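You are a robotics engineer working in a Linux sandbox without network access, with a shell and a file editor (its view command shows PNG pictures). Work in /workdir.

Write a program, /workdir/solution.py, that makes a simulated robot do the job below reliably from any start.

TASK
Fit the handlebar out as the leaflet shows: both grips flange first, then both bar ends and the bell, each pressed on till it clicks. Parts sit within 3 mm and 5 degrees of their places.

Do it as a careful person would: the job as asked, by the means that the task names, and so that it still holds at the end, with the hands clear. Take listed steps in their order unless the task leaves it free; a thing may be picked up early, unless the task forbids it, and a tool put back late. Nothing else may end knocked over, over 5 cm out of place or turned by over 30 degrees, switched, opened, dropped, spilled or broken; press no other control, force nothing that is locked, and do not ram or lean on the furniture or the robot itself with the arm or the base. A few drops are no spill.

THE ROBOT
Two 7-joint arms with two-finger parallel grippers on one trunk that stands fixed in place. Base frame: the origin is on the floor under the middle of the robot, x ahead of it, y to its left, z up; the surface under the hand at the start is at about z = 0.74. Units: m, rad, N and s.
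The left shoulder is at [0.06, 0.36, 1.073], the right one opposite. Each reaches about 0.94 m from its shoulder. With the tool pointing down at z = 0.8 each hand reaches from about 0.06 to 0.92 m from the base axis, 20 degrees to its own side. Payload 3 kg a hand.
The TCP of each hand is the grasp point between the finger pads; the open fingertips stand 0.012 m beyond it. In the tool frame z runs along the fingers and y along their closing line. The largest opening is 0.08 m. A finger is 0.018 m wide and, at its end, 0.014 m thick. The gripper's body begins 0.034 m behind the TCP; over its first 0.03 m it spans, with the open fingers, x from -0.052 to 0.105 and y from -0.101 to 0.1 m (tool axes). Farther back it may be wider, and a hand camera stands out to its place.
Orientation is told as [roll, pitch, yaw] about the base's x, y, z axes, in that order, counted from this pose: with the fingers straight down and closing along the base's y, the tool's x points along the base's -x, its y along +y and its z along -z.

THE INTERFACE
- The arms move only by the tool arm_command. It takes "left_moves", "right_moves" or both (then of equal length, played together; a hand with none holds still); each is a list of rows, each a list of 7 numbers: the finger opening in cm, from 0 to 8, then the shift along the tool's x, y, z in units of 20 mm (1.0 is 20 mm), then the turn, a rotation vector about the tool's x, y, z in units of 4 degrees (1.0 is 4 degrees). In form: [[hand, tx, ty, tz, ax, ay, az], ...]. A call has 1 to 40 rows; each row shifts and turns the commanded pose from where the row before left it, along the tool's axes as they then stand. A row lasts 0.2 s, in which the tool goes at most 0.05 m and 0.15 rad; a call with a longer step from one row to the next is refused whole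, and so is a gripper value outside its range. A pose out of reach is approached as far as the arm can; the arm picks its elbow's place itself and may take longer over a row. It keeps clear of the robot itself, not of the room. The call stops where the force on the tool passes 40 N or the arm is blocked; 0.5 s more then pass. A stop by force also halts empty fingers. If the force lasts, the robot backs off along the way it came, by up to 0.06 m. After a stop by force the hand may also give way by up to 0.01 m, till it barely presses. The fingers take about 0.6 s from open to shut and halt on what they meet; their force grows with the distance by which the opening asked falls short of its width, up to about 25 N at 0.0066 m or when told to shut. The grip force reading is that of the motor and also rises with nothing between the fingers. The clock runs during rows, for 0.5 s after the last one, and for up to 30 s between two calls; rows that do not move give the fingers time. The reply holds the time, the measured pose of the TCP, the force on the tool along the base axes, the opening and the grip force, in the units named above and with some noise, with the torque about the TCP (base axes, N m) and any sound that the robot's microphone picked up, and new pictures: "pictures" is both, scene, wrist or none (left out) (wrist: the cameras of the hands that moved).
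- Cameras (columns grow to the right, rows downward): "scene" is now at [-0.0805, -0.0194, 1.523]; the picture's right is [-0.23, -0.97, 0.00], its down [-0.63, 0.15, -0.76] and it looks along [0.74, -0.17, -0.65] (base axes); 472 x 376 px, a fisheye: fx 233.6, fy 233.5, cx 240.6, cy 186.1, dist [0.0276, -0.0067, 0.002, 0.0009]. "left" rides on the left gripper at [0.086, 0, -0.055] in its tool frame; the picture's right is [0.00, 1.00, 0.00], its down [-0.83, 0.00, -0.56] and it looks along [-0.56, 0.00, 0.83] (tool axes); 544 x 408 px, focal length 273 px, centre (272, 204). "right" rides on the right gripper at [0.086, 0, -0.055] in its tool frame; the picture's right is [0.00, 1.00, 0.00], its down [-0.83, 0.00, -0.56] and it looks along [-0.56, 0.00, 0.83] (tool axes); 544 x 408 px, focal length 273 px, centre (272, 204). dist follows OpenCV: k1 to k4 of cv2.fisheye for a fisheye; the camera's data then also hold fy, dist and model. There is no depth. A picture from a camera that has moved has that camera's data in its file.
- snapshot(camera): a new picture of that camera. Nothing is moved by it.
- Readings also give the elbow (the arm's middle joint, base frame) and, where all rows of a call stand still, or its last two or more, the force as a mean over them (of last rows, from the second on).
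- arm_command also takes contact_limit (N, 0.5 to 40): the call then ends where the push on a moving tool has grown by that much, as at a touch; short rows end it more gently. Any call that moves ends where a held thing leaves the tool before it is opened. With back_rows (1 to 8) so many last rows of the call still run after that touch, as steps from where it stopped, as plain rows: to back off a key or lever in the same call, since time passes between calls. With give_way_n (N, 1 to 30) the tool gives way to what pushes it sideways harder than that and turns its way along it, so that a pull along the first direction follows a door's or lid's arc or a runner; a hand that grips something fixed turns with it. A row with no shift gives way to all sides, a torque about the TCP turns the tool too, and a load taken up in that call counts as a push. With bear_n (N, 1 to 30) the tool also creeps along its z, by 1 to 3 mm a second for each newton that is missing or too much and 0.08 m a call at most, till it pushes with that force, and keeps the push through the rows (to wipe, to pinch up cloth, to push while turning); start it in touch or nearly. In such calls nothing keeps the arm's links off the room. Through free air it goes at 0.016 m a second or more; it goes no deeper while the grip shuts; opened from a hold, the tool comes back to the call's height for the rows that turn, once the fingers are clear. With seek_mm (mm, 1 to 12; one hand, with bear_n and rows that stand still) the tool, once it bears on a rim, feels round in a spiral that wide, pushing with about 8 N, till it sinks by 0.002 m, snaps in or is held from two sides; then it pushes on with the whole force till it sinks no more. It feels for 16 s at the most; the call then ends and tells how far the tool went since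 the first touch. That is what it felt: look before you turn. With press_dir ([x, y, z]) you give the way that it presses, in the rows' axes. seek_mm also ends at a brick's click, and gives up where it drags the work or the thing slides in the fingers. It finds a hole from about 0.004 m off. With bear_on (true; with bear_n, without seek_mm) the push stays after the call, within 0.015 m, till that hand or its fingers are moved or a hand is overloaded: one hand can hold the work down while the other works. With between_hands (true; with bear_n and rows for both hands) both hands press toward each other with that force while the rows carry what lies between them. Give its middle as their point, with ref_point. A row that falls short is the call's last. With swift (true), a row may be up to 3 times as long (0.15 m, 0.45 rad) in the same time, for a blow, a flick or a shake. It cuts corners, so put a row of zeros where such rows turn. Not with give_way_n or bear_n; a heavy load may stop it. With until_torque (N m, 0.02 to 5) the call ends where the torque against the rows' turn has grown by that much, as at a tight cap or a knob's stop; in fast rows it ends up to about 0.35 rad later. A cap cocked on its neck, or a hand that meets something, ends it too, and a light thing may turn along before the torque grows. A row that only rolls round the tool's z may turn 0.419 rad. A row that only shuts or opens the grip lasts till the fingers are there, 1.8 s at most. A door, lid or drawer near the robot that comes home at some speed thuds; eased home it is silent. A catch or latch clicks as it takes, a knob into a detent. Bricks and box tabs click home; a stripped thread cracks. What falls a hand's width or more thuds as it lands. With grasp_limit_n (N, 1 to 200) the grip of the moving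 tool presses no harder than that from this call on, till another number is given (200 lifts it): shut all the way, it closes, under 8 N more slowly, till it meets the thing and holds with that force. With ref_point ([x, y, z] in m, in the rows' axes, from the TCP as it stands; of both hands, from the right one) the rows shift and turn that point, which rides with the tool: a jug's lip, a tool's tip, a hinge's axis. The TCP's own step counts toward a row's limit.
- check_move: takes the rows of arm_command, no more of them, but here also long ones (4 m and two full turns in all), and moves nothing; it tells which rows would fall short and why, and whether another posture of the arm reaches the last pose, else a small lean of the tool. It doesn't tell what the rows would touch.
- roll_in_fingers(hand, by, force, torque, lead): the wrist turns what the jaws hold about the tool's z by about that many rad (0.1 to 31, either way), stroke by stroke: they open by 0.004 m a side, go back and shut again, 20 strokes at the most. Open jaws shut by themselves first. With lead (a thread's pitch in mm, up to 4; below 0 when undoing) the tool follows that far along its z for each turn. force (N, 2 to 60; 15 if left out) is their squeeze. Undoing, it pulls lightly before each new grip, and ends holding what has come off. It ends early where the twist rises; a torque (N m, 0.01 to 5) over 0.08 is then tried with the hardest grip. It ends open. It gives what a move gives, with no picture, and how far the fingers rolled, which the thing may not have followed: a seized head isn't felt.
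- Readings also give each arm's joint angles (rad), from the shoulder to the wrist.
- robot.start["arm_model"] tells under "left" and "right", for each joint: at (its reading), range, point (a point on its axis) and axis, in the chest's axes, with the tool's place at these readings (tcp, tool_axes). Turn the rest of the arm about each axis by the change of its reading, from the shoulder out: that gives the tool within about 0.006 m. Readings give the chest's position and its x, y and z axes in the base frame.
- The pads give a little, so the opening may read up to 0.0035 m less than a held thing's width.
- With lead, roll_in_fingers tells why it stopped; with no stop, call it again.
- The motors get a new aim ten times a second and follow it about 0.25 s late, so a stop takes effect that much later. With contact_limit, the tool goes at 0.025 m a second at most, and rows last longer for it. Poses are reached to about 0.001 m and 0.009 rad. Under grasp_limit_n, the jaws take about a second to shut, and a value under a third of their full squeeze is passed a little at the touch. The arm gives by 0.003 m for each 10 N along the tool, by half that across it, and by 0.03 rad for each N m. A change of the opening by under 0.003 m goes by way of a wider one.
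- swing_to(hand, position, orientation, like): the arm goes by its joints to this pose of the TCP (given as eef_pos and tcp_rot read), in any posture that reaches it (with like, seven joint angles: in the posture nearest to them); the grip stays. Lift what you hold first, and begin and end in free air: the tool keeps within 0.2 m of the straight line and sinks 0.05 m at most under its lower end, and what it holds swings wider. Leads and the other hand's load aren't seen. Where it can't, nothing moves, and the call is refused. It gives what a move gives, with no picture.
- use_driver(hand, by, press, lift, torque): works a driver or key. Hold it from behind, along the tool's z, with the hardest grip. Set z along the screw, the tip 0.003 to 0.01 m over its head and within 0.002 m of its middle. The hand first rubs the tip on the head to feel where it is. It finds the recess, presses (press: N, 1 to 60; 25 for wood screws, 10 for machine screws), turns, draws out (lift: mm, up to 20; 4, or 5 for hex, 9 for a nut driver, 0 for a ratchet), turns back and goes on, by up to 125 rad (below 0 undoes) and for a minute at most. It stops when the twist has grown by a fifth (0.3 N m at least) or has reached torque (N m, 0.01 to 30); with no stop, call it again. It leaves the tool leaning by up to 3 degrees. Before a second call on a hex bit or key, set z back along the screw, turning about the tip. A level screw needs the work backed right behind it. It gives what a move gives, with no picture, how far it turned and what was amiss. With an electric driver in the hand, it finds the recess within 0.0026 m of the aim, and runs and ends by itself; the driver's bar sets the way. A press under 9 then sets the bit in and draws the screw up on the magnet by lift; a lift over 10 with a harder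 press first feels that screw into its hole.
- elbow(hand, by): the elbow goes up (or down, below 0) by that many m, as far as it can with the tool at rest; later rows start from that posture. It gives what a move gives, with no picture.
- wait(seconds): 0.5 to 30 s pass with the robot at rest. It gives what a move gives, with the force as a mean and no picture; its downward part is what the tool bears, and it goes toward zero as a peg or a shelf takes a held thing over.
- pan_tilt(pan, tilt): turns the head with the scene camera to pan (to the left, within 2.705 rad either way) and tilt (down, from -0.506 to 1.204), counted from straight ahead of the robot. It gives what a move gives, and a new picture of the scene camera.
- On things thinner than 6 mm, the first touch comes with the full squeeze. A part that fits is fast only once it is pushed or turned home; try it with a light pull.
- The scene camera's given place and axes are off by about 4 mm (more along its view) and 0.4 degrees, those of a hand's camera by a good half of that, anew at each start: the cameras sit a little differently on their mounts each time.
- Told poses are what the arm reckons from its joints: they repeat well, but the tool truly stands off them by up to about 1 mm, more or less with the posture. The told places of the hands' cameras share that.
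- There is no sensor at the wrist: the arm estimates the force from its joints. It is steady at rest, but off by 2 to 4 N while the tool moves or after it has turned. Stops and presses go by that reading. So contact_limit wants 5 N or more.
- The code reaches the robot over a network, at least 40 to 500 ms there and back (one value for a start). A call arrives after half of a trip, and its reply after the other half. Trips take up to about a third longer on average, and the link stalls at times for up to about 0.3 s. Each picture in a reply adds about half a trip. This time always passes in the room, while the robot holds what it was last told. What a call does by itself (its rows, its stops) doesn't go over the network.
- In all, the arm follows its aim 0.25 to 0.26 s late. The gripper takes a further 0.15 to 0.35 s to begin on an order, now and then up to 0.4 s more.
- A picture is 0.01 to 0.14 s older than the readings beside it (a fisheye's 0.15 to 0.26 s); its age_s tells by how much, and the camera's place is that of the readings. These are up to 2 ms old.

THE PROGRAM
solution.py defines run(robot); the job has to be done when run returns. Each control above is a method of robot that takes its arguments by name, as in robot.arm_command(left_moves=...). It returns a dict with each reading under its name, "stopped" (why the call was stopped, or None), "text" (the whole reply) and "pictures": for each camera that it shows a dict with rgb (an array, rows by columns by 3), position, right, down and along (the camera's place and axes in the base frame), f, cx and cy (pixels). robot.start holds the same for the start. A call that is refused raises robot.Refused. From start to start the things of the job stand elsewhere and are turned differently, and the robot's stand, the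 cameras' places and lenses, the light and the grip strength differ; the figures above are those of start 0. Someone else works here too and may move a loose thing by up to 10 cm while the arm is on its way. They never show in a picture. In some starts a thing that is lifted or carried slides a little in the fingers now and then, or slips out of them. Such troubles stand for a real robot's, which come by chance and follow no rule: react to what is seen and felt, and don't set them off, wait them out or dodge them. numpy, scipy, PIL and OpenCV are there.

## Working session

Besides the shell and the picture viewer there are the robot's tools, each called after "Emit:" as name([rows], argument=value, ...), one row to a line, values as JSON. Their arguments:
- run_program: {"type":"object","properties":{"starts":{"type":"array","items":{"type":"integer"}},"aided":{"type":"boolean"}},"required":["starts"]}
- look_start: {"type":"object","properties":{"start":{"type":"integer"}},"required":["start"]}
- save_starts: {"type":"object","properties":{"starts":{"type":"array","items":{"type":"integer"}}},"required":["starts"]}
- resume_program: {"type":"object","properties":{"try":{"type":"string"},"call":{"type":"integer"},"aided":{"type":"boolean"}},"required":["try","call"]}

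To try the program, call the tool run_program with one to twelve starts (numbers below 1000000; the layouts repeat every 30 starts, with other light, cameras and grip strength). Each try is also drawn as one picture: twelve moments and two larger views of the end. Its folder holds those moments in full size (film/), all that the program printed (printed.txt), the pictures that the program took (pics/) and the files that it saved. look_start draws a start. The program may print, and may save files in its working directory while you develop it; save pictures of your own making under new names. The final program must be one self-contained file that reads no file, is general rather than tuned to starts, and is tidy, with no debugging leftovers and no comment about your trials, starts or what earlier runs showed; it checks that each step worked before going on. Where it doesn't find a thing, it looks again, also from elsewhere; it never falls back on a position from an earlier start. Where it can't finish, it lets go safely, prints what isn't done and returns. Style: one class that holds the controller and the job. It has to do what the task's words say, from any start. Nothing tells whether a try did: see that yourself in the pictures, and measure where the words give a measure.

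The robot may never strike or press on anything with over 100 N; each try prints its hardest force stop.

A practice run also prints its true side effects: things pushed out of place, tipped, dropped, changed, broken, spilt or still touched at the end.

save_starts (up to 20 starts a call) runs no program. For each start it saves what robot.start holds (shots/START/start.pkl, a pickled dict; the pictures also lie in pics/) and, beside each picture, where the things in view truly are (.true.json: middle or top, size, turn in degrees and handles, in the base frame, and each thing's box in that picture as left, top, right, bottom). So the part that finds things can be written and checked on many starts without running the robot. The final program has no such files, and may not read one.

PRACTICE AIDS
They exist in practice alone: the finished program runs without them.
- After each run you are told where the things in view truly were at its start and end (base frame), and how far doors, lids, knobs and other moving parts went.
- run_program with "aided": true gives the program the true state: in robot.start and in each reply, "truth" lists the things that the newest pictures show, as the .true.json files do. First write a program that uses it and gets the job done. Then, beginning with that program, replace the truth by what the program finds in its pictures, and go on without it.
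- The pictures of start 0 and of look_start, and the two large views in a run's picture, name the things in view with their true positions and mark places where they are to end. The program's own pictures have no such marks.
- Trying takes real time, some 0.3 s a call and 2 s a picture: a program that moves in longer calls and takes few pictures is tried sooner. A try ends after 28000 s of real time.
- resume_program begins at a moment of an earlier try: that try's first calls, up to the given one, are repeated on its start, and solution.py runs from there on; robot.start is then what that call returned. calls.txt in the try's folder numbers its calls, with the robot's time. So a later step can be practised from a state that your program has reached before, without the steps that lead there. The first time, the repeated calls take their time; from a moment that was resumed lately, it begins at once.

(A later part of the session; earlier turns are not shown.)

```bash
cd /workdir; sed -n 1,420p src/job.py
```

```text
# The hand and the arm

PAD = 3 * MM  # from the TCP to the middle of the pads
CAMERA = np.array([86, 0, -55]) * MM  # in the tool frame
OVER_PARTS, OVER_BAR = 55 * MM, BAR_HEIGHT + 64 * MM  # the heights over the board at which a hand passes them
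SWINGS, PITCHES = (turn(np.outer(np.arange(0, 360, step) * DEGREE, axis)) for step, axis in ((10, Z), (5, Y)))


def hand_boxes(opening):
    """The hand as columns that reach up from a least height over the TCP: x range, y range, height (mm)."""
    y = opening / 2 / MM
    fingers = [(-10, 10, y, y + 15, -11), (-11, 11, y, y + 22, 0), (-11, 11, y, y + 28, 14)]
    mirrored = [(x0, x1, -y1, -y0, h) for x0, x1, y0, y1, h in fingers]
    body = [(-24, 24, -104, 104, 34), (-53, -24, -18, 18, 44), (24, 95, -20, 20, 50), (95, 112, -20, 20, 64),
            (-46, 46, -46, 92, 100), (-55, 55, -55, 55, 140)]
    return np.array(fingers + mirrored + body) * MM


def lowest(tool, opening):
    """The height of the hand's lowest corner."""
    boxes = hand_boxes(opening)
    return tool.p[2] + min((boxes[:, [i, j, 4]] * [1, 1, -1] @ tool.R[2]).min() for i in (0, 1) for j in (2, 3))


def clearance(tool, opening, obstacles, floor):
    """The least distance from the hand, or its way in along the fingers, to the obstacle points and the floor."""
    boxes = hand_boxes(opening)
    x, y, z = ((obstacles - tool.p) @ tool.R).T[:, :, None]
    apart = np.array([np.maximum(boxes[:, 0] - x, x - boxes[:, 1]), np.maximum(boxes[:, 2] - y, y - boxes[:, 3]),
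                      z + boxes[:, 4]])
    distance = np.linalg.norm(np.maximum(apart, 0), axis=0) + np.minimum(apart.max(0), 0)
    return min(distance.min(), 3 * (lowest(tool, opening) - floor - 2 * MM))


def crowding(room):
    """A cost for the room that is left round the hand."""
    return np.inf if room < -2 * MM else (max(10 - room / MM, 0) / 4) ** 2 + max(2 - room / MM, 0) ** 2


def surface(model, at):
    """Points spread over the surface of a model."""
    points = []
    for row in cones(model, at):
        axes, (length, r0, r1) = frame(row[3:6]), row[6:]
        t, around = (grid.reshape(-1, 1) for grid in np.meshgrid(
            np.linspace(0, 1, 2 + int(length / (8 * MM))), np.arange(12) * np.pi / 6))
        out = np.cos(around) * X + np.sin(around) * Y
        points.append(row[:3] + ((r0 + t * (r1 - r0)) * out + t * length * Z) @ axes.T)
    return np.vstack(points)


def underside(part, axis):
    """How far a part with its z along that axis reaches below its origin."""
    return (part.model[0].profile @ [-axis[2], np.hypot(*axis[:2])]).max()


def block(x, y, *size):
    """Points spread through a box that stands on the plane z = 0."""
    xs, ys, zs = (np.linspace(-0.5, 0.5, 2 + side // 8) * side for side in size)
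    return np.array(list(product(x + xs, y + ys, zs - zs[0]))) * MM


def border(x, y, *size):
    """Points along the edge of a rectangle in the plane z = 0."""
    points = np.unique(block(x, y, *size, 0), axis=0)
    return points[((points == points.min(0)) | (points == points.max(0)))[:, :2].any(1)]


def shoulder(side):
    return np.array([0.06, 0.36 * side, 1.073])


def stretch(side, tool):
    """The distance from the shoulder to the wrist."""
    arm = tool.p - 0.207 * tool.R[:, 2] - shoulder(side)
    return np.linalg.norm(arm - 0.088 * unit(arm - tool.R[:, 2] * (arm @ tool.R[:, 2])))


def within_reach(side, tool, limit, lean=0):
    """The tool leant by up to so many degrees, then drawn toward the shoulder, till the stretch is within limit."""
    inward = unit((shoulder(side) - tool.p) * [1, 1, 0])
    while stretch(side, tool) > limit:
        lean -= 2
        tool = (pose(tool.p, turn(2 * DEGREE * np.cross(Z, inward)) @ tool.R) if lean >= 0
                else shifted(tool, 5 * MM * inward))
    return tool


def heading(side, tool):
    """The tool's yaw, counted the way round that the last joint allows, and how far it is off mid-range."""
    R, arm = tool.R @ DOWN, tool.p - shoulder(side)
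    middle = np.arctan2(arm[1], arm[0]) - side * 42 * DEGREE
    off = (np.arctan2(R[1, 0] - R[0, 1], R[0, 0] + R[1, 1]) - middle + np.pi) % (2 * np.pi) - np.pi
    return middle + off, off


def awkwardness(side, tool):
    """A cost for a tool pose: little for an upright hand in easy reach, infinite for one that can't be had."""
    lean, reach, twist = angle(tool.R[:, 2], -Z), stretch(side, tool), abs(heading(side, tool)[1])
    if lean > 72 * DEGREE or not 0.25 < reach < 0.708 or twist > 168 * DEGREE:
        return np.inf
    return (lean / (20 * DEGREE)) ** 2 + (twist / (130 * DEGREE)) ** 4 + (max(reach - 0.67, 0) / 0.025) ** 2


def route(side, start, goal, stride):
    """The poses of even steps from start to goal."""
    yaws = [heading(side, at)[0] for at in (start, goal)]
    leans = [turn(-yaw * Z) @ at.R for yaw, at in zip(yaws, (start, goal))]
    change = Rotation.from_matrix(leans[1] @ leans[0].T).as_rotvec()
    count = 1 + int(max(np.linalg.norm(goal.p - start.p) / stride - 0.01,
                        (abs(yaws[1] - yaws[0]) + np.linalg.norm(change)) / 0.13))
    return [pose(start.p + t * (goal.p - start.p),
                 turn((yaws[0] + t * (yaws[1] - yaws[0])) * Z) @ turn(t * change) @ leans[0])
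            for t in np.arange(1, count + 1) / count]


def steps(side, corners, stride):
    """The poses of even steps from the first corner through the others."""
    return [step for start, goal in zip(corners, corners[1:]) for step in route(side, start, goal, stride)]


def backed(tool, distance):
    return shifted(tool, -distance * tool.R[:, 2])


def tool_for(target, held, near):
    """The tool pose, turned as little as can be from near, that brings a held part onto the target."""
    axis = near.R @ held.R[:, 2]
    R = turn(unit(np.cross(axis, target.R[:, 2])) * angle(axis, target.R[:, 2])) @ near.R
    return pose(target.p - R @ held.p, R)


def tools_round(target, held):
    """The tool poses all round the target's axis that bring a held part onto it from above."""
    turns = frame(target.R[:, 2]) @ SWINGS @ frame(held.R[:, 2], -Z).T
    return [pose(target.p - R @ held.p, R) for R in turns[turns[:, 2, 2] < -0.6]]


def firm_holds(part):
    """The poses, each with a cost, that a part may have in the fingers to be pressed on."""
    for hold, pitch in product(part.holds, PITCHES[::2]):
        held = pose(PAD * Z - hold * MM * pitch[:, 2], pitch)
        end_on = angle(held.p + part.middle * pitch[:, 2] - CAMERA, pitch[:, 2]) / DEGREE
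        yield held, abs(hold - part.holds[0]) / 20 + (max(abs(end_on - 90) - 62, 0) / 4) ** 2


def loose_holds(part):
    """The poses, each with a cost, that a part may have in the fingers to be laid down elsewhere."""
    for hold, pitch, aside in product(part.holds + part.spare_holds, PITCHES, (0, -4.5, 4.5, -8, 8, -12, 12)):
        touch = PAD * Z + aside * MM * pitch[:, 0]
        if -2 * MM < touch[2] < 8 * MM:
            yield pose(touch - hold * MM * pitch[:, 2], pitch), abs(hold - part.holds[0]) / 20 + (aside / 4) ** 2
    ends = part.model[0].profile[[0, -1], 0]
    for axis in (Y, -Y) if ends[1] - ends[0] < part.width else ():
        yield pose(PAD * Z - ends.mean() * axis, frame(axis)), 2


def laying(part, held):
    """A cost and a tool pose that set a held part down at the origin, tilted as near as can be to how it goes on."""
    options = []
    for lean in np.arange(-70, 71, 2.5) * DEGREE:
        R = DOWN @ turn(lean * Y)
        axis = R @ held.R[:, 2]
        tool = pose(underside(part, axis) * Z - part.middle * axis * [1, 1, 0] - R @ held.p, R)
        fall = max(4 * MM - lowest(tool, 0.08), 0)
        cost = abs(angle(axis, Z) / DEGREE - part.tilt) + (lean / (20 * DEGREE)) ** 2 + (fall / (6 * MM)) ** 2
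        options.append((cost, shifted(tool, fall * Z)))
    return min(options, key=lambda option: option[0])


def site(name, part, place, axis):
    """A place on the bar, and how the work there stands. It is fast once its part has been heard to click."""
    return Record(name=name, part=part, seat=pose(np.array(place) * MM, frame(axis)), layings=0, misses=0,
                  tried=False, fast=False, done=False)


class Fitter:
    """Controls both arms and does the job."""

    def __init__(self, robot):
        self.robot, self.reading = robot, robot.start
        self.hands = [Record(name=name, side=side, opening=0.08, mount=None, part=None, held=None, docked=False,
                             stuck=False) for name, side in (('left', 1), ('right', -1))]
        for hand in self.hands:
            hand.aim = self.tool(hand)
        self.sites = [site('left grip', GRIP, (0, 151.6, 0), -Y), site('right grip', GRIP, (0, -151.6, 0), Y),
                      site('left bar end', BAR_END, (0, 213.2, 0), -Y),
                      site('right bar end', BAR_END, (0, -213.2, 0), Y), site('bell', BELL, (0, 56.1, 17.9), -Z)]
        self.bar, self.bar_lost = None, False
        self.floor = TABLE_HEIGHT + BOARD[4] * MM
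        self.loose, self.missed, self.bumps = [], [], []
        self.clicked = False

    # Moving

    def tool(self, hand):
        R = Rotation.from_euler('xyz', self.reading[hand.name + '_tcp_rot']).as_matrix()
        return pose(self.reading[hand.name + '_eef_pos'], R @ DOWN)

    def gap(self, hand):
        return self.reading[hand.name + '_finger_gap']

    def resistance(self, hand, direction):
        return -np.array(self.reading[hand.name + '_wrist_force']) @ direction

    @staticmethod
    def rows(hand, path):
        """The argument of arm_command that takes a hand from its present aim along the path."""
        changes = [chain(inverse(a), b) for a, b in zip([hand.aim] + path, path)]
        return {hand.name + '_moves': [
            [100 * hand.opening, *(change.p / 0.02).tolist(),
             *(Rotation.from_matrix(change.R).as_rotvec() / (4 * DEGREE)).tolist()] for change in changes]}

    def move(self, hand, *goals, stride=0.03, rest=0, pictures='none', **limit):
        """Moves through the goals and tells whether it got there. A blocked arm or a lost part is a setback."""
        path = steps(hand.side, (hand.aim,) + goals, stride)
        path += [path[-1] if path else hand.aim] * rest
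        while path:
            leg, path = path[:40], path[40:]
            self.reading = self.robot.arm_command(**self.rows(hand, leg), **limit,
                                                  pictures='none' if path else pictures)
            self.clicked |= bool(re.search(r'heard:.*(snap|click)', self.reading['text']))
            stopped, tool = self.reading['stopped'] or '', self.tool(hand)
            touched, slipped = "row's line" in stopped, 'left the tool' in stopped
            short = 'out of reach' in self.reading['text'] or np.linalg.norm(tool.p - leg[-1].p) > 25 * MM
            if touched:
                way = unit(leg[-1].p - hand.aim.p)
                hand.aim = pose(hand.aim.p + (tool.p - hand.aim.p) @ way * way, leg[-1].R)
            else:
                hand.aim = tool if stopped or short else leg[-1]
            if hand.part and (slipped or self.gap(hand) < 5 * MM):
                raise Setback(f'the {hand.part.name} has slipped out of the fingers')
            if touched or slipped:
                return False
            if stopped or short and not self.reading.get('pictures'):
                hand.stuck = True
                raise Setback(f"the {hand.name} arm {stopped or 'fell short'}")
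        return True

    def feel(self, hand, goal, stride=4 * MM, limit=8):
        """Goes straight to the goal unless it is stopped twice at the same place; tells whether it got there."""
        stop = None
        while not self.move(hand, goal, stride=stride, contact_limit=limit):
            if stop and np.linalg.norm(hand.aim.p - stop.p) < 3 * MM:
                return False
            stop = hand.aim
        return True

    def settle(self, hand, goal):
        """Moves to a pose in free air and takes out what the arm still misses it by."""
        self.move(hand, goal, stride=0.015)
        for _ in range(3):
            miss = goal.p - self.tool(hand).p
            if np.linalg.norm(miss) < 1.1 * MM:
                break
            self.move(hand, shifted(hand.aim, 0.7 * miss))

    def set_fingers(self, hand, opening):
        hand.opening = opening
        self.move(hand, rest=4)

    def raised(self, hand, tool, height):
        """The tool pose, raised if need be till the hand is that far above the board, and what it holds nearly so."""
        bottom = lowest(tool, 0.08)
        if hand.part:
            at = chain(tool, hand.held)
            bottom = min(bottom, at.p[2] - underside(hand.part, at.R[:, 2]) + 10 * MM)
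        return shifted(tool, max(self.floor + height - bottom, 0) * Z)

    def way_out(self, hand, tool):
        """The poses by which a hand is drawn back along its fingers and then up, till it can pass over the bar."""
        rise = self.raised(hand, tool, OVER_BAR).p[2] - tool.p[2]
        back = backed(tool, min(rise, 0.1))
        return [back, self.raised(hand, back, OVER_BAR)] if rise else []

    def way(self, hand, start, goal):
        """The poses by which a hand goes up, across and down to the goal."""
        return self.way_out(hand, start) + self.way_out(hand, goal)[::-1] + [goal]

    def travel(self, hand, goal, **options):
        self.make_way(hand)
        self.move(hand, *self.way(hand, hand.aim, goal), **options)

    def make_way(self, hand):
        self.park(self.hands[hand is self.hands[0]])

    def rest_pose(self, hand):
        return pose([0.4, 0.4 * hand.side, self.floor + 0.3], DOWN)

    def parked(self, hand):
        return np.linalg.norm(hand.aim.p - self.rest_pose(hand).p) < 0.02

    def park(self, hand):
        if not self.parked(hand):
            self.move(hand, *self.way(hand, hand.aim, self.rest_pose(hand)))

    def untangle(self, hand):
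        """Lifts a hand clear and swings it to its rest, with the arm in the posture that it began in."""
        with suppress(Setback):
            self.move(hand, *self.way_out(hand, hand.aim))
            self.move(hand, shifted(hand.aim, 60 * MM * Z))
        hand.stuck = False
        if self.raised(hand, hand.aim, OVER_BAR - 9 * MM).p[2] == hand.aim.p[2]:
            self.reading = self.robot.swing_to(
                hand=hand.name, position=self.rest_pose(hand).p.tolist(), orientation=[0, 0, 0],
                like=self.robot.start[hand.name + '_joint angles'])
            hand.aim = self.tool(hand)

    def reaches(self, hand, *goals):
        """Whether the arm could travel to the goals one after the other."""
        self.make_way(hand)
        corners = [at for start, goal in zip((hand.aim,) + goals, goals) for at in self.way(hand, start, goal)]
        path = [step for a, b in zip([hand.aim] + corners, corners) for step in route(hand.side, a, b, 0.3)[::-6][::-1]]
        return 'short' not in self.robot.check_move(**self.rows(hand, path))['text']

    # Seeing

    def view(self, hand):
        """The hand camera's picture in the last reading."""
        shot, tool = self.reading['pictures'][hand.name], self.tool(hand)
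        told = pose(shot['position'], np.column_stack([shot['right'], shot['down'], shot['along']]))
        return Record(image=np.float32(shot['rgb']), camera=chain(tool, hand.mount) if hand.mount else told,
                      f=shot['f'], centre=np.array([shot['cx'], shot['cy']]) - 0.5, tool=tool,
                      blocks=finger_cones(tool, self.gap(hand)))

    def look(self, hand, *goals):
        self.move(hand, *goals, rest=1, pictures='wrist')
        return self.view(hand)

    def look_from(self, hand, tool):
        self.travel(hand, tool, rest=1, pictures='wrist')
        return self.view(hand)

    def calibrate_camera(self, hand, nearer):
        """Learns how the camera sits on its mount from where it sees the open fingers; gives the view."""
        view = self.look(hand, pose([0.6 - nearer, 0.2 * hand.side, self.floor + 0.36], turn(0.25 * Y) @ DOWN))
        if not hand.mount and calibrate(view, view.tool, self.gap(hand)) > 0.75:
            hand.mount = chain(inverse(view.tool), view.camera)
        return view

    def assembly(self):
        """The model of the bar with the parts that are on it."""
        return BAR + [Record(profile=piece.profile, rims=piece.rims, at=chain(place.seat, piece.at))
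                      for place in self.sites if place.done for piece in place.part.model]

    def past_bar(self, view):
        return behind(view, self.assembly(), self.bar)

    def find_bar(self, views):
        """Looks for the bar over its white socket; tells whether it was found."""
        model = self.assembly()
        for view in views:
            for place in blobs(view, white, self.floor + SOCKET_HEIGHT, 55 * MM)[:3]:
                guesses = [pose(place + (BAR_HEIGHT - SOCKET_HEIGHT) * Z, turn(yaw * DEGREE * Z))
                           for yaw in range(-44, 45, 2)]
                found = locate(model, guesses, view, 36 * MM, 3 * MM, spread=(0.01, 0.05))
                if found.score > 0.6:
                    self.bar, self.floor = found, found.p[2] - BAR_HEIGHT
                    return True
        return False

    def sightings(self, part, view):
        """The loose parts of this kind that a view shows; they are noted as well."""
        view = self.past_bar(view)
        places = blobs(view, part.colour, self.floor + 18 * MM, part.length)
        local = (places - self.bar.p) @ self.bar.R
        places = places[(places[:, 0] < self.bar.p[0] + 0.18) & (abs(local[:, :2]).max(1) > 35 * MM)]
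        fits = [locate_lying(part, resting_poses(part, place, self.ground(place) + 2 * MM), view,
                             max(part.length / 3, part.width / 2), part.length / 30 + 0.5 * MM) for place in places[:3]]
        fits = sorted((fit for fit in fits if fit.score > 0.5), key=lambda fit: fit.score)
        for fit in fits:
            sunk, ray = self.ground(fit.p) + underside(part, fit.R[:, 2]) - fit.p[2], view.camera.p - fit.p
            fit.p, fit.part, fit.views = fit.p + max(sunk, 0) * ray / ray[2], part, [view]
            self.loose = [other for other in self.loose if not overlap(other, fit)
                          or other.part is not part and other.score > fit.score] + [fit]
        return fits

    def survey(self, views):
        self.loose = []
        for part, view in product(PARTS, views):
            self.sightings(part, view)

    def overlook(self, hand, place, height, yaw=0.0):
        """A tool pose in reach from which the camera looks down on a place."""
        return within_reach(hand.side, pose([*place[:2], self.floor + height], turn(yaw * Z) @ DOWN), 0.69)

    def look_about(self, sweep):
        """Views of the whole board, from other places in each sweep."""
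        x, y, yaw = ((-0.15, 0.2, 0), (-0.28, 0.3, 0), (-0.05, 0.3, -90))[sweep]
        return [self.look_from(hand, self.overlook(hand, self.bar.p + [x, y * hand.side, 0], 0.33,
                                                   yaw * DEGREE * hand.side)) for hand in self.hands]

    def doubts(self, thing):
        """How often a hand has failed to get hold of this part at this place."""
        return sum(other.part is thing.part and overlap(other, thing) for other in self.missed)

    def find(self, place):
        """A close look at the loose part that is to go to a site."""
        part, seat = place.part, chain(self.bar, place.seat)

        def wait(thing):
            """How many sweeps go by before a part is taken that is doubtful or lies on the other side."""
            elsewhere = (thing.p[1] - self.bar.p[1]) * np.sign(place.seat.p[1]) < -0.1
            return min(self.doubts(thing) + 2 * elsewhere, 3)

        for sweep, yaw in enumerate((0, 0, -50, -100, 0)):
            if sweep:
                self.survey(self.look_about((sweep - 1) % 3))
            known = [other for other in self.loose if other.part is part and wait(other) <= sweep]
            known.sort(key=lambda other: abs(other.p[1] - seat.p[1]) - other.score + self.doubts(other))
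            for other in known:
                hand = self.hands[int(other.p[1] < min(self.bar.p[1], 0) - 0.03)]
                view = self.look_from(hand, self.overlook(hand, other.p, 0.205, yaw * DEGREE * hand.side))
                self.loose = [thing for thing in self.loose if thing is not other]
                seen = [fit for kind in (PARTS if sweep else [part]) for fit in self.sightings(kind, view)]
                fits = [fit for fit in seen if fit.part is part and wait(fit) <= sweep
                        and (fit.score > 0.58 or confirms(fit, other))]
                if fits:
```

```bash
cd /workdir; sed -n 420,803p src/job.py
```

```text
                if fits:
                    return min(fits, key=lambda fit: np.linalg.norm(fit.p - other.p) - fit.score + self.doubts(fit))
        raise Setback(f'no {part.name} is to be seen')

    def see_loose(self, thing, view):
        """Updates the pose of a loose part from a new view, and from the earlier ones unless it has moved since."""
        part, view = thing.part, self.past_bar(view)
        others = resting_poses(part, thing.p + part.middle * thing.R[:, 2], self.ground(thing.p))
        fits = [locate_lying(part, guesses, view, 9 * MM, 1.5 * MM) for guesses in ([thing], others)]
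        alone = max(fits, key=lambda fit: fit.score - 0.05 * (angle(fit.R[:, 2], thing.R[:, 2]) > 8 * DEGREE))
        joint = max((refine(part.model, start, thing.views + [view], (0.01, 0.3)) for start in fits + [thing]),
                    key=lambda fit: fit.score * colour_match(part, fit, view))
        moved = joint.score * colour_match(part, joint, view) < alone.score - 0.12
        fit, views = (alone, [view]) if moved else (joint, thing.views + [view])
        if alone.score < 0.5:
            raise Setback(f'the {part.name} does not lie where it did')
        thing.p, thing.R, thing.views = fit.p, fit.R, views

    def see_held(self, hand, view):
        """Updates the pose of the part in the fingers; gives the view with that part in the way."""
        part, clear = hand.part, self.past_bar(view)
        fit = refine(part.model, chain(view.tool, hand.held), [clear], (0.005, 0.1))
        if fit.score < 0.6:
            guesses = [chain(view.tool, chain(pose([0, 0, 0], turn(pitch * DEGREE * Y)), hand.held))
                       for pitch in range(-40, 41, 4)]
            found = locate(part.model, guesses, clear, 15 * MM, 1.5 * MM, view.tool.R.T[[0, 2]], (0.005, 0.1))
            fit = max(fit, found, key=lambda fit: fit.score)
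        if fit.score < 0.5:
            raise Setback(f'the {part.name} is not seen clearly in the fingers')
        hand.held = chain(inverse(view.tool), fit)
        return behind(view, part.model, fit)

    def has_slid(self, hand):
        """Looks whether the part still sits in the fingers as it did, and learns its new pose if not."""
        view, before, model = self.look(hand), hand.held, hand.part.model
        self.see_held(hand, view)
        old, new = (refine(model, chain(view.tool, held), [self.past_bar(view)], FIXED, NARROW[-1:])
                    for held in (before, hand.held))
        if new.score < old.score + 0.12:
            hand.held = before
        return np.linalg.norm(hand.held.p - before.p + hand.part.tip * (hand.held.R - before.R)[:, 2]) > 0.7 * MM

    def see_bar(self, views):
        """Updates the pose of the bar, which has some play in its socket."""
        model, foot, upright = self.assembly(), self.bar.p - STEM * self.bar.R[:, 2], frame(Z, self.bar.R[:, 0])
        turns = [upright @ turn(np.array([tilt, 0, yaw]) * DEGREE)
                 for tilt, yaw in product(np.arange(-3, 3.1, 0.75), (-1.5, 0, 1.5))]
        guesses = [pose(foot + STEM * R[:, 2], R) for R in turns]
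        spread = (0.005, 0.03)
        fit = best_fit(model, [self.bar] + [locate(model, guesses, view, 9 * MM, 1.5 * MM, spread=spread)
                                            for view in views], views, spread)
        self.bar_lost = fit.score < 0.5 or abs(fit.p[2] - self.bar.p[2]) > 7 * MM
        if self.bar_lost:
            raise Setback('the handlebar is not seen clearly')
        self.bar, self.floor = fit, (self.floor + fit.p[2] - BAR_HEIGHT) / 2

    def sight(self, hand, place, tool):
        """Views of a site from both sides, with the hand over it and turned as the tool pose is."""
        part, seat = place.part, chain(self.bar, place.seat)
        focus = seat.p + (part.tip - part.travel + 35 * MM) * seat.R[:, 2]
        top = place.seat.p[2] + underside(part, -place.seat.R[:, 2])
        for side, look in ((-1, self.look_from), (1, self.look)):
            over = focus - frame(-Z, tool.R[:, 0]) @ [25 * MM, side * 55 * MM, 0]
            stand = within_reach(hand.side, pose([*over[:2], tool.p[2] + 48 * MM], tool.R), 0.7, 20)
            yield look(hand, self.raised(hand, stand, BAR_HEIGHT + top + 18 * MM))

    def inspect(self, place):
        """Looks at a site and notes whether it is done; gives the pose of the part that is on it, if one is."""
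        part, seat, hand = place.part, chain(self.bar, place.seat), self.hands[int(place.seat.p[1] < 0)]
        facing_inward = pose(seat.p, turn(-90 * DEGREE * hand.side * Z) @ DOWN)
        views = list(self.sight(hand, place, facing_inward))
        clear = [self.past_bar(view) for view in views]
        guesses = [shifted(seat, -back * seat.R[:, 2]) for back in np.arange(0, part.travel, 6 * MM)]
        starts = [seat] + [locate(part.model, guesses, view, 9 * MM, 1.5 * MM) for view in clear]
        fit = best_fit(part.model, starts, clear, (0.005, 0.1))
        off = chain(inverse(seat), fit)
        if fit.score < 0.42 or np.linalg.norm(off.p[:2]) > 9 * MM or angle(off.R[:, 2], Z) > 10 * DEGREE:
            place.done = place.fast
            return None
        self.see_bar([behind(view, part.model, fit) for view in views])
        seat = chain(self.bar, place.seat)
        seated = refine(part.model, seat, clear, (MM, 0.02), NARROW)
        if place.fast and seated.score > fit.score - 0.1:
            fit = seated
        off = chain(inverse(seat), fit)
        place.done = place.fast and np.linalg.norm(off.p) < 3 * MM and angle(off.R[:, 2], Z) < 5 * DEGREE
        fit.part, fit.views = part, clear
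        return fit

    # Planning

    def board(self):
        """The frame on the board under the bar's foot, with its x away from the robot."""
        foot = self.bar.p - STEM * self.bar.R[:, 2]
        return pose([*foot[:2], self.floor], frame(Z, self.bar.R[:, 0]))

    def ground(self, point):
        """The height of the board under a point, or of the table beside it."""
        board, (middle, size) = self.board(), np.split(np.array(BOARD) * MM, [2])
        return self.floor - size[2] * (abs(((point - board.p) @ board.R)[:2] - middle) > size[:2] / 2 + 5 * MM).any()

    def above_ground(self, tool, opening):
        """The tool pose, raised if need be to keep the hand off the ground."""
        return shifted(tool, max(self.ground(tool.p) + 4 * MM - lowest(tool, opening), 0) * Z)

    def obstacles(self, without=None):
        """Points on all that a hand has to keep off."""
        board, fixed = self.board(), np.vstack([border(*BOARD[:4]), *(block(*item) for item in FIXTURES)])
        return np.vstack([surface(self.assembly(), self.bar), board.p + fixed @ board.R.T, *self.bumps,
                          *(surface(other.part.model, other) for other in self.loose if other is not without)])

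    def best_tool(self, hand, target, held, opening, obstacles, floor, run_up=0.0):
        """The easiest tool pose, and its cost, at which the part is on the target and the hand is clear."""
        best, least = None, np.inf
        options = [(max(awkwardness(hand.side, at) for at in (tool, shifted(tool, -run_up * target.R[:, 2]))), tool)
                   for tool in tools_round(target, held)]
        for cost, tool in sorted(options, key=lambda option: option[0]):
            if cost < least and lowest(tool, opening) > floor:
                cost += crowding(clearance(tool, opening, obstacles, floor))
                if cost < least:
                    best, least = tool, cost
        return best, least

    def grasps(self, thing, holds):
        """The ways to take hold of a part where it lies, the easiest first."""
        part, around, found = thing.part, self.obstacles(thing), []
        floor = min(self.ground(thing.p), thing.p[2] - underside(part, thing.R[:, 2]))
        for hand, (held, cost) in product(self.hands, holds):
            grasp, more = self.best_tool(hand, thing, held, part.width + 12 * MM, around, floor)
            if grasp:
                found.append(Record(hand=hand, held=held, grasp=grasp, tool=None, cost=cost + more))
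        return sorted(found, key=lambda plan: plan.cost)

    def plan(self, thing, place, may_lay_down):
        """The grasp that best serves to press a part on, with the tool pose for that, or else to lay it down anew."""
        part, seat, around = place.part, chain(self.bar, place.seat), self.obstacles(thing)
        plans = self.grasps(thing, firm_holds(part))[:40]
        for plan in plans:
            plan.tool, more = self.best_tool(plan.hand, seat, plan.held, part.width + 12 * MM, around, self.floor,
                                             part.travel)
            plan.cost += more
        plans, detour = [plan for plan in plans if plan.tool], 7 + 5 * place.layings
        plan = self.first_in_reach([plan for plan in plans if plan.cost < detour])
        if not plan:
            others = self.grasps(thing, loose_holds(part)) if may_lay_down else []
            for other in others:
                other.cost += detour + laying(part, other.held)[0]
            plan = self.first_in_reach([plan for plan in plans if plan.cost >= detour] + others)
        if not plan:
            self.bumps = []
            raise Setback(f'there is no way to take hold of the {part.name}')
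        return plan

    def first_in_reach(self, plans):
        return next((plan for plan in sorted(plans, key=lambda plan: plan.cost)[:12]
                     if self.reaches(plan.hand, plan.grasp, plan.tool or plan.grasp)), None)

    def carrying_way(self, hand, goal):
        """The poses by which a held part is taken to the goal: clear of everything, and low over the board."""
        part, around = hand.part, self.obstacles()
        nearest = KDTree(around).query

        def cost(tool):
            points = surface(part.model, chain(tool, hand.held))
            room = min(nearest(points)[0].min() - 3 * MM, points[:, 2].min() - self.floor,
                       clearance(tool, part.width, around, self.floor))
            return (((tool.p[2] - self.floor) / OVER_PARTS) ** 2 + 10 * max(8 - room / MM, 0) ** 2
                    + 1000 * (awkwardness(hand.side, tool) == np.inf))

        start = self.raised(hand, backed(hand.aim, 15 * MM), OVER_PARTS)
        level = self.raised(hand, pose([*goal.p[:2], start.p[2]], goal.R), OVER_PARTS)
        across, climb = np.diag(goal.p - start.p)[1:]
        back = min(self.bar.p[0] - 0.14 - start.p[0], 0) * X
        ways = []
        for offset in (0 * X, 0.6 * across, across, back, back + across):
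            bend = shifted(start, offset)
            ways += [[start, bend, *rest] for rest in (
                [level, goal], [goal], [shifted(bend, climb / 2), goal], self.way(hand, bend, goal))]
        return min(ways, key=lambda way: sum(map(cost, steps(hand.side, way, 0.015))))

    def lay_tool(self, hand):
        """The tool pose that lays the held part on a free spot, where it can only roll along the board."""
        board, around, options = self.board(), self.obstacles(), []
        level = laying(hand.part, hand.held)[1]
        spots = [*product((-0.14, -0.125), (0, -0.05, 0.05)), *product((-0.08,), (-0.3, -0.24, 0.24, 0.3))]
        for (x, y), yaw in product(spots, np.arange(0, 360, 15) * DEGREE):
            spot = chain(board, pose([x, y, 0], turn(yaw * Z)))
            tool = chain(spot, level)
            room = np.linalg.norm((around - spot.p)[:, :2], axis=1).min() - hand.part.length / 2
            options.append((awkwardness(hand.side, tool) + crowding(min(room / 3, clearance(tool, 0.06, around, 0)))
                            + 4 * abs(tool.R[0, 1]) + 4 * hand.side * tool.R[1, 2] + 20 * abs(y), tool))
        for cost, tool in sorted(options, key=lambda option: option[0])[:30]:
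            if cost < np.inf and self.reaches(hand, tool):
                return tool
        raise Setback(f'there is no room to lay the {hand.part.name} down')

    # The steps of the job

    def note_bump(self, hand):
        """Counts the places just ahead of the fingertips as obstacles from now on."""
        tool = self.tool(hand)
        tips = np.outer((-1, 1), Y) * (self.gap(hand) / 2 + 7 * MM) + 13 * MM * Z
        self.bumps.append(tool.p + tips @ tool.R.T)

    def approach(self, thing, place, may_lay_down):
        """Sights the site, then brings a hand over the part till its pose is sure; gives the plan."""
        for _ in range(3):
            plan, axis = self.plan(thing, place, may_lay_down), thing.R[:, 2]
            plan.hand.opening = 0.08
            if plan.tool and may_lay_down:
                self.see_bar(list(self.sight(plan.hand, place, plan.tool)))
            self.see_loose(thing, self.look_from(plan.hand, backed(plan.grasp, 45 * MM)))
            if angle(axis, thing.R[:, 2]) < 8 * DEGREE:
                return plan
        raise Setback(f'the {place.part.name} does not lie still')

    def take(self, thing, place, may_lay_down):
        """Shuts a hand on a part; gives the plan for it."""
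        plan = self.approach(thing, place, may_lay_down)
        hand, part = plan.hand, place.part
        hand.opening = part.width + 12 * MM
        grasp = self.above_ground(tool_for(thing, plan.held, plan.grasp), hand.opening)
        self.move(hand, backed(grasp, 32 * MM), rest=2)
        if not self.feel(hand, grasp):
            self.note_bump(hand)
            raise Setback(f'the hand met something beside the {part.name}')
        close = self.past_bar(self.look(hand))
        fit = refine(part.model, thing, thing.views + [close], (0.005, 0.1))
        if refine(part.model, fit, [close], (0.002, 0.03), (3, 2, 1.5)).score < 0.45:
            raise Setback(f'the {part.name} is not between the fingers')
        self.settle(hand, self.above_ground(tool_for(fit, plan.held, grasp), hand.opening))
        self.set_fingers(hand, 0.0)
        if not -9 * MM < self.gap(hand) - part.width < 3 * MM:
            raise Setback(f'the fingers did not shut on the {part.name}')
        hand.part, hand.held, hand.docked = part, chain(inverse(self.tool(hand)), fit), True
        self.loose = [other for other in self.loose if other is not thing]
        return plan

    def lift(self, hand):
        """Draws the gripped part off what it lies on."""
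        if not self.feel(hand, backed(hand.aim, 20 * MM), limit=10):
            self.note_bump(hand)
            raise Setback(f'the {hand.part.name} does not come free')
        hand.docked = False

    def carry(self, hand, goal):
        """Takes the held part to the goal; gives the view from there."""
        self.move(hand, *self.carrying_way(hand, goal), stride=0.015, rest=1, pictures='wrist')
        return self.view(hand)

    def line_up(self, hand, place, tool):
        """Brings the held part to just short of its site, and a little aside once it has missed twice."""
        part, seat = hand.part, chain(self.bar, place.seat)
        aside = turn(2.4 * place.misses * Z) @ X * 1.2 * MM * (place.misses > 1)
        far, near = (chain(seat, pose(aside - (part.travel + short * MM) * Z, np.eye(3))) for short in (40, 7))
        self.see_held(hand, self.carry(hand, tool_for(far, hand.held, tool)))
        for _ in range(4):
            home = tool_for(seat, hand.held, tool)
            if awkwardness(hand.side, home) + crowding(clearance(home, part.width, self.obstacles(), 0)) == np.inf:
                raise Setback(f'the {part.name} sits askew in the fingers')
            self.settle(hand, tool_for(near, hand.held, tool))
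            if not self.has_slid(hand):
                return
        raise Setback(f'the {part.name} does not stay put in the fingers')

    def press(self, hand, place, may_stay):
        """Pushes the held part along its axis till it clicks, or else draws it off; tells whether it stays on.

        With may_stay, a part that is all but home stays on without a click, to be gripped afresh.
        """
        part, seat = hand.part, chain(self.bar, place.seat)
        axis = seat.R[:, 2]

        def to_go():
            return (seat.p - chain(self.tool(hand), hand.held).p) @ axis

        home = shifted(hand.aim, to_go() * axis)
        place.tried, hand.docked, self.clicked = True, True, False
        if to_go() < part.travel or self.feel(hand, shifted(home, (5 * MM - part.travel) * axis), 1.5 * MM, 9):
            self.feel(hand, shifted(home, -3 * MM * axis), limit=10)
            for _ in range(100):
                most = part.force if to_go() < 9 * MM else 10
                if self.clicked or self.resistance(hand, axis) > most or to_go() < -12 * MM:
                    break
                self.move(hand, shifted(hand.aim, part.force / 10 * MM * axis), rest=2)
        hand.docked = (self.clicked or may_stay and to_go() < 3 * MM
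                       or not self.feel(hand, shifted(home, -(part.travel + 7 * MM) * axis), limit=12))
        place.fast = self.clicked or place.fast and hand.docked
        place.misses += not hand.docked
        return hand.docked

    def lay_down(self, hand):
        """Lowers what the hand holds onto the board."""
        with suppress(Setback):
            self.see_held(hand, self.look(hand))
        tool = self.lay_tool(hand)
        self.carry(hand, shifted(tool, 30 * MM * Z))
        self.feel(hand, shifted(tool, -min(10 * MM, lowest(tool, 0.08) - self.floor - 3 * MM) * Z), 2 * MM, 6)

    def let_go(self, hand):
        """Opens the hand and draws it back; a part that is not on the bar is noted as lying below."""
        if hand.part and not hand.docked:
            below = pose([*hand.aim.p[:2], self.floor + hand.part.width / 2], hand.aim.R @ hand.held.R)
            self.loose.append(Record(p=below.p, R=below.R, part=hand.part, score=1.0))
        hand.part, hand.docked = None, False
        self.move(hand, self.tool(hand))
        self.set_fingers(hand, min(self.gap(hand) + 20 * MM, 0.08))
        self.move(hand, backed(hand.aim, 40 * MM), stride=0.01)

    def free_hands(self):
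        """Safely lets go of whatever a hand still holds."""
        for hand in self.hands:
            if hand.stuck and not hand.docked:
                self.untangle(hand)
            if hand.part and not hand.docked and self.gap(hand) > 5 * MM:
                self.lay_down(hand)
            if hand.opening == 0:
                self.let_go(hand)

    def attempt(self, place):
        """Takes the work at a site one stage further. The next attempt lets go and inspects the outcome."""
        self.free_hands()
        if self.bar_lost:
            self.bar_lost = not any(self.find_bar(self.look_about(sweep)) for sweep in range(3))
        on_site = self.inspect(place) if place.tried else None
        if place.done:
            return
        thing = on_site or self.find(place)
        self.missed.append(thing)
        plan = self.take(thing, place, may_lay_down=not on_site)
        self.missed.pop()
        hand = plan.hand
        if not on_site:
            self.lift(hand)
        if not plan.tool:
            place.layings += 1
            return
        for retry in range(3):
            if retry:
                self.see_bar([self.see_held(hand, view) for view in self.sight(hand, place, plan.tool)])
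            if retry or not on_site:
                self.line_up(hand, place, plan.tool)
            if self.press(hand, place, may_stay=not (retry or on_site)):
                return
        raise Setback('it did not click')

    def persist(self, name, step, finished, tries):
        """Repeats a step till it is finished, in spite of setbacks; tells whether it is."""
        for _ in range(tries):
            try:
                step()
            except (Setback, self.robot.Refused) as setback:
                print(f'{name}: {setback}')
            if finished():
                return True
        return False

    def get_bearings(self):
        """Calibrates the cameras and finds the bar and the parts."""
        for nearer in (0, 0.1, 0.2):
            views = [self.calibrate_camera(hand, nearer) for hand in self.hands]
            if all(hand.mount for hand in self.hands) and self.find_bar(views):
                self.survey(views)
                return
        raise Setback('the handlebar is not to be seen')

    def withdraw(self):
        self.free_hands()
        for hand in self.hands:
            self.park(hand)

    def run(self):
        """Does the sites in their order, going on only from one that is done."""
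        if self.persist('start', self.get_bearings, lambda: self.bar, 2):
            for place in self.sites:
                if not self.persist(place.name, lambda: self.attempt(place), lambda: place.done, 14):
                    break
        self.persist('end', self.withdraw, lambda: all(self.parked(hand) for hand in self.hands), 3)
        undone = [place.name for place in self.sites if not place.done]
        print('Not done: ' + ', '.join(undone) if undone else 'All five parts are on.')


def run(robot):
    Fitter(robot).run()
```

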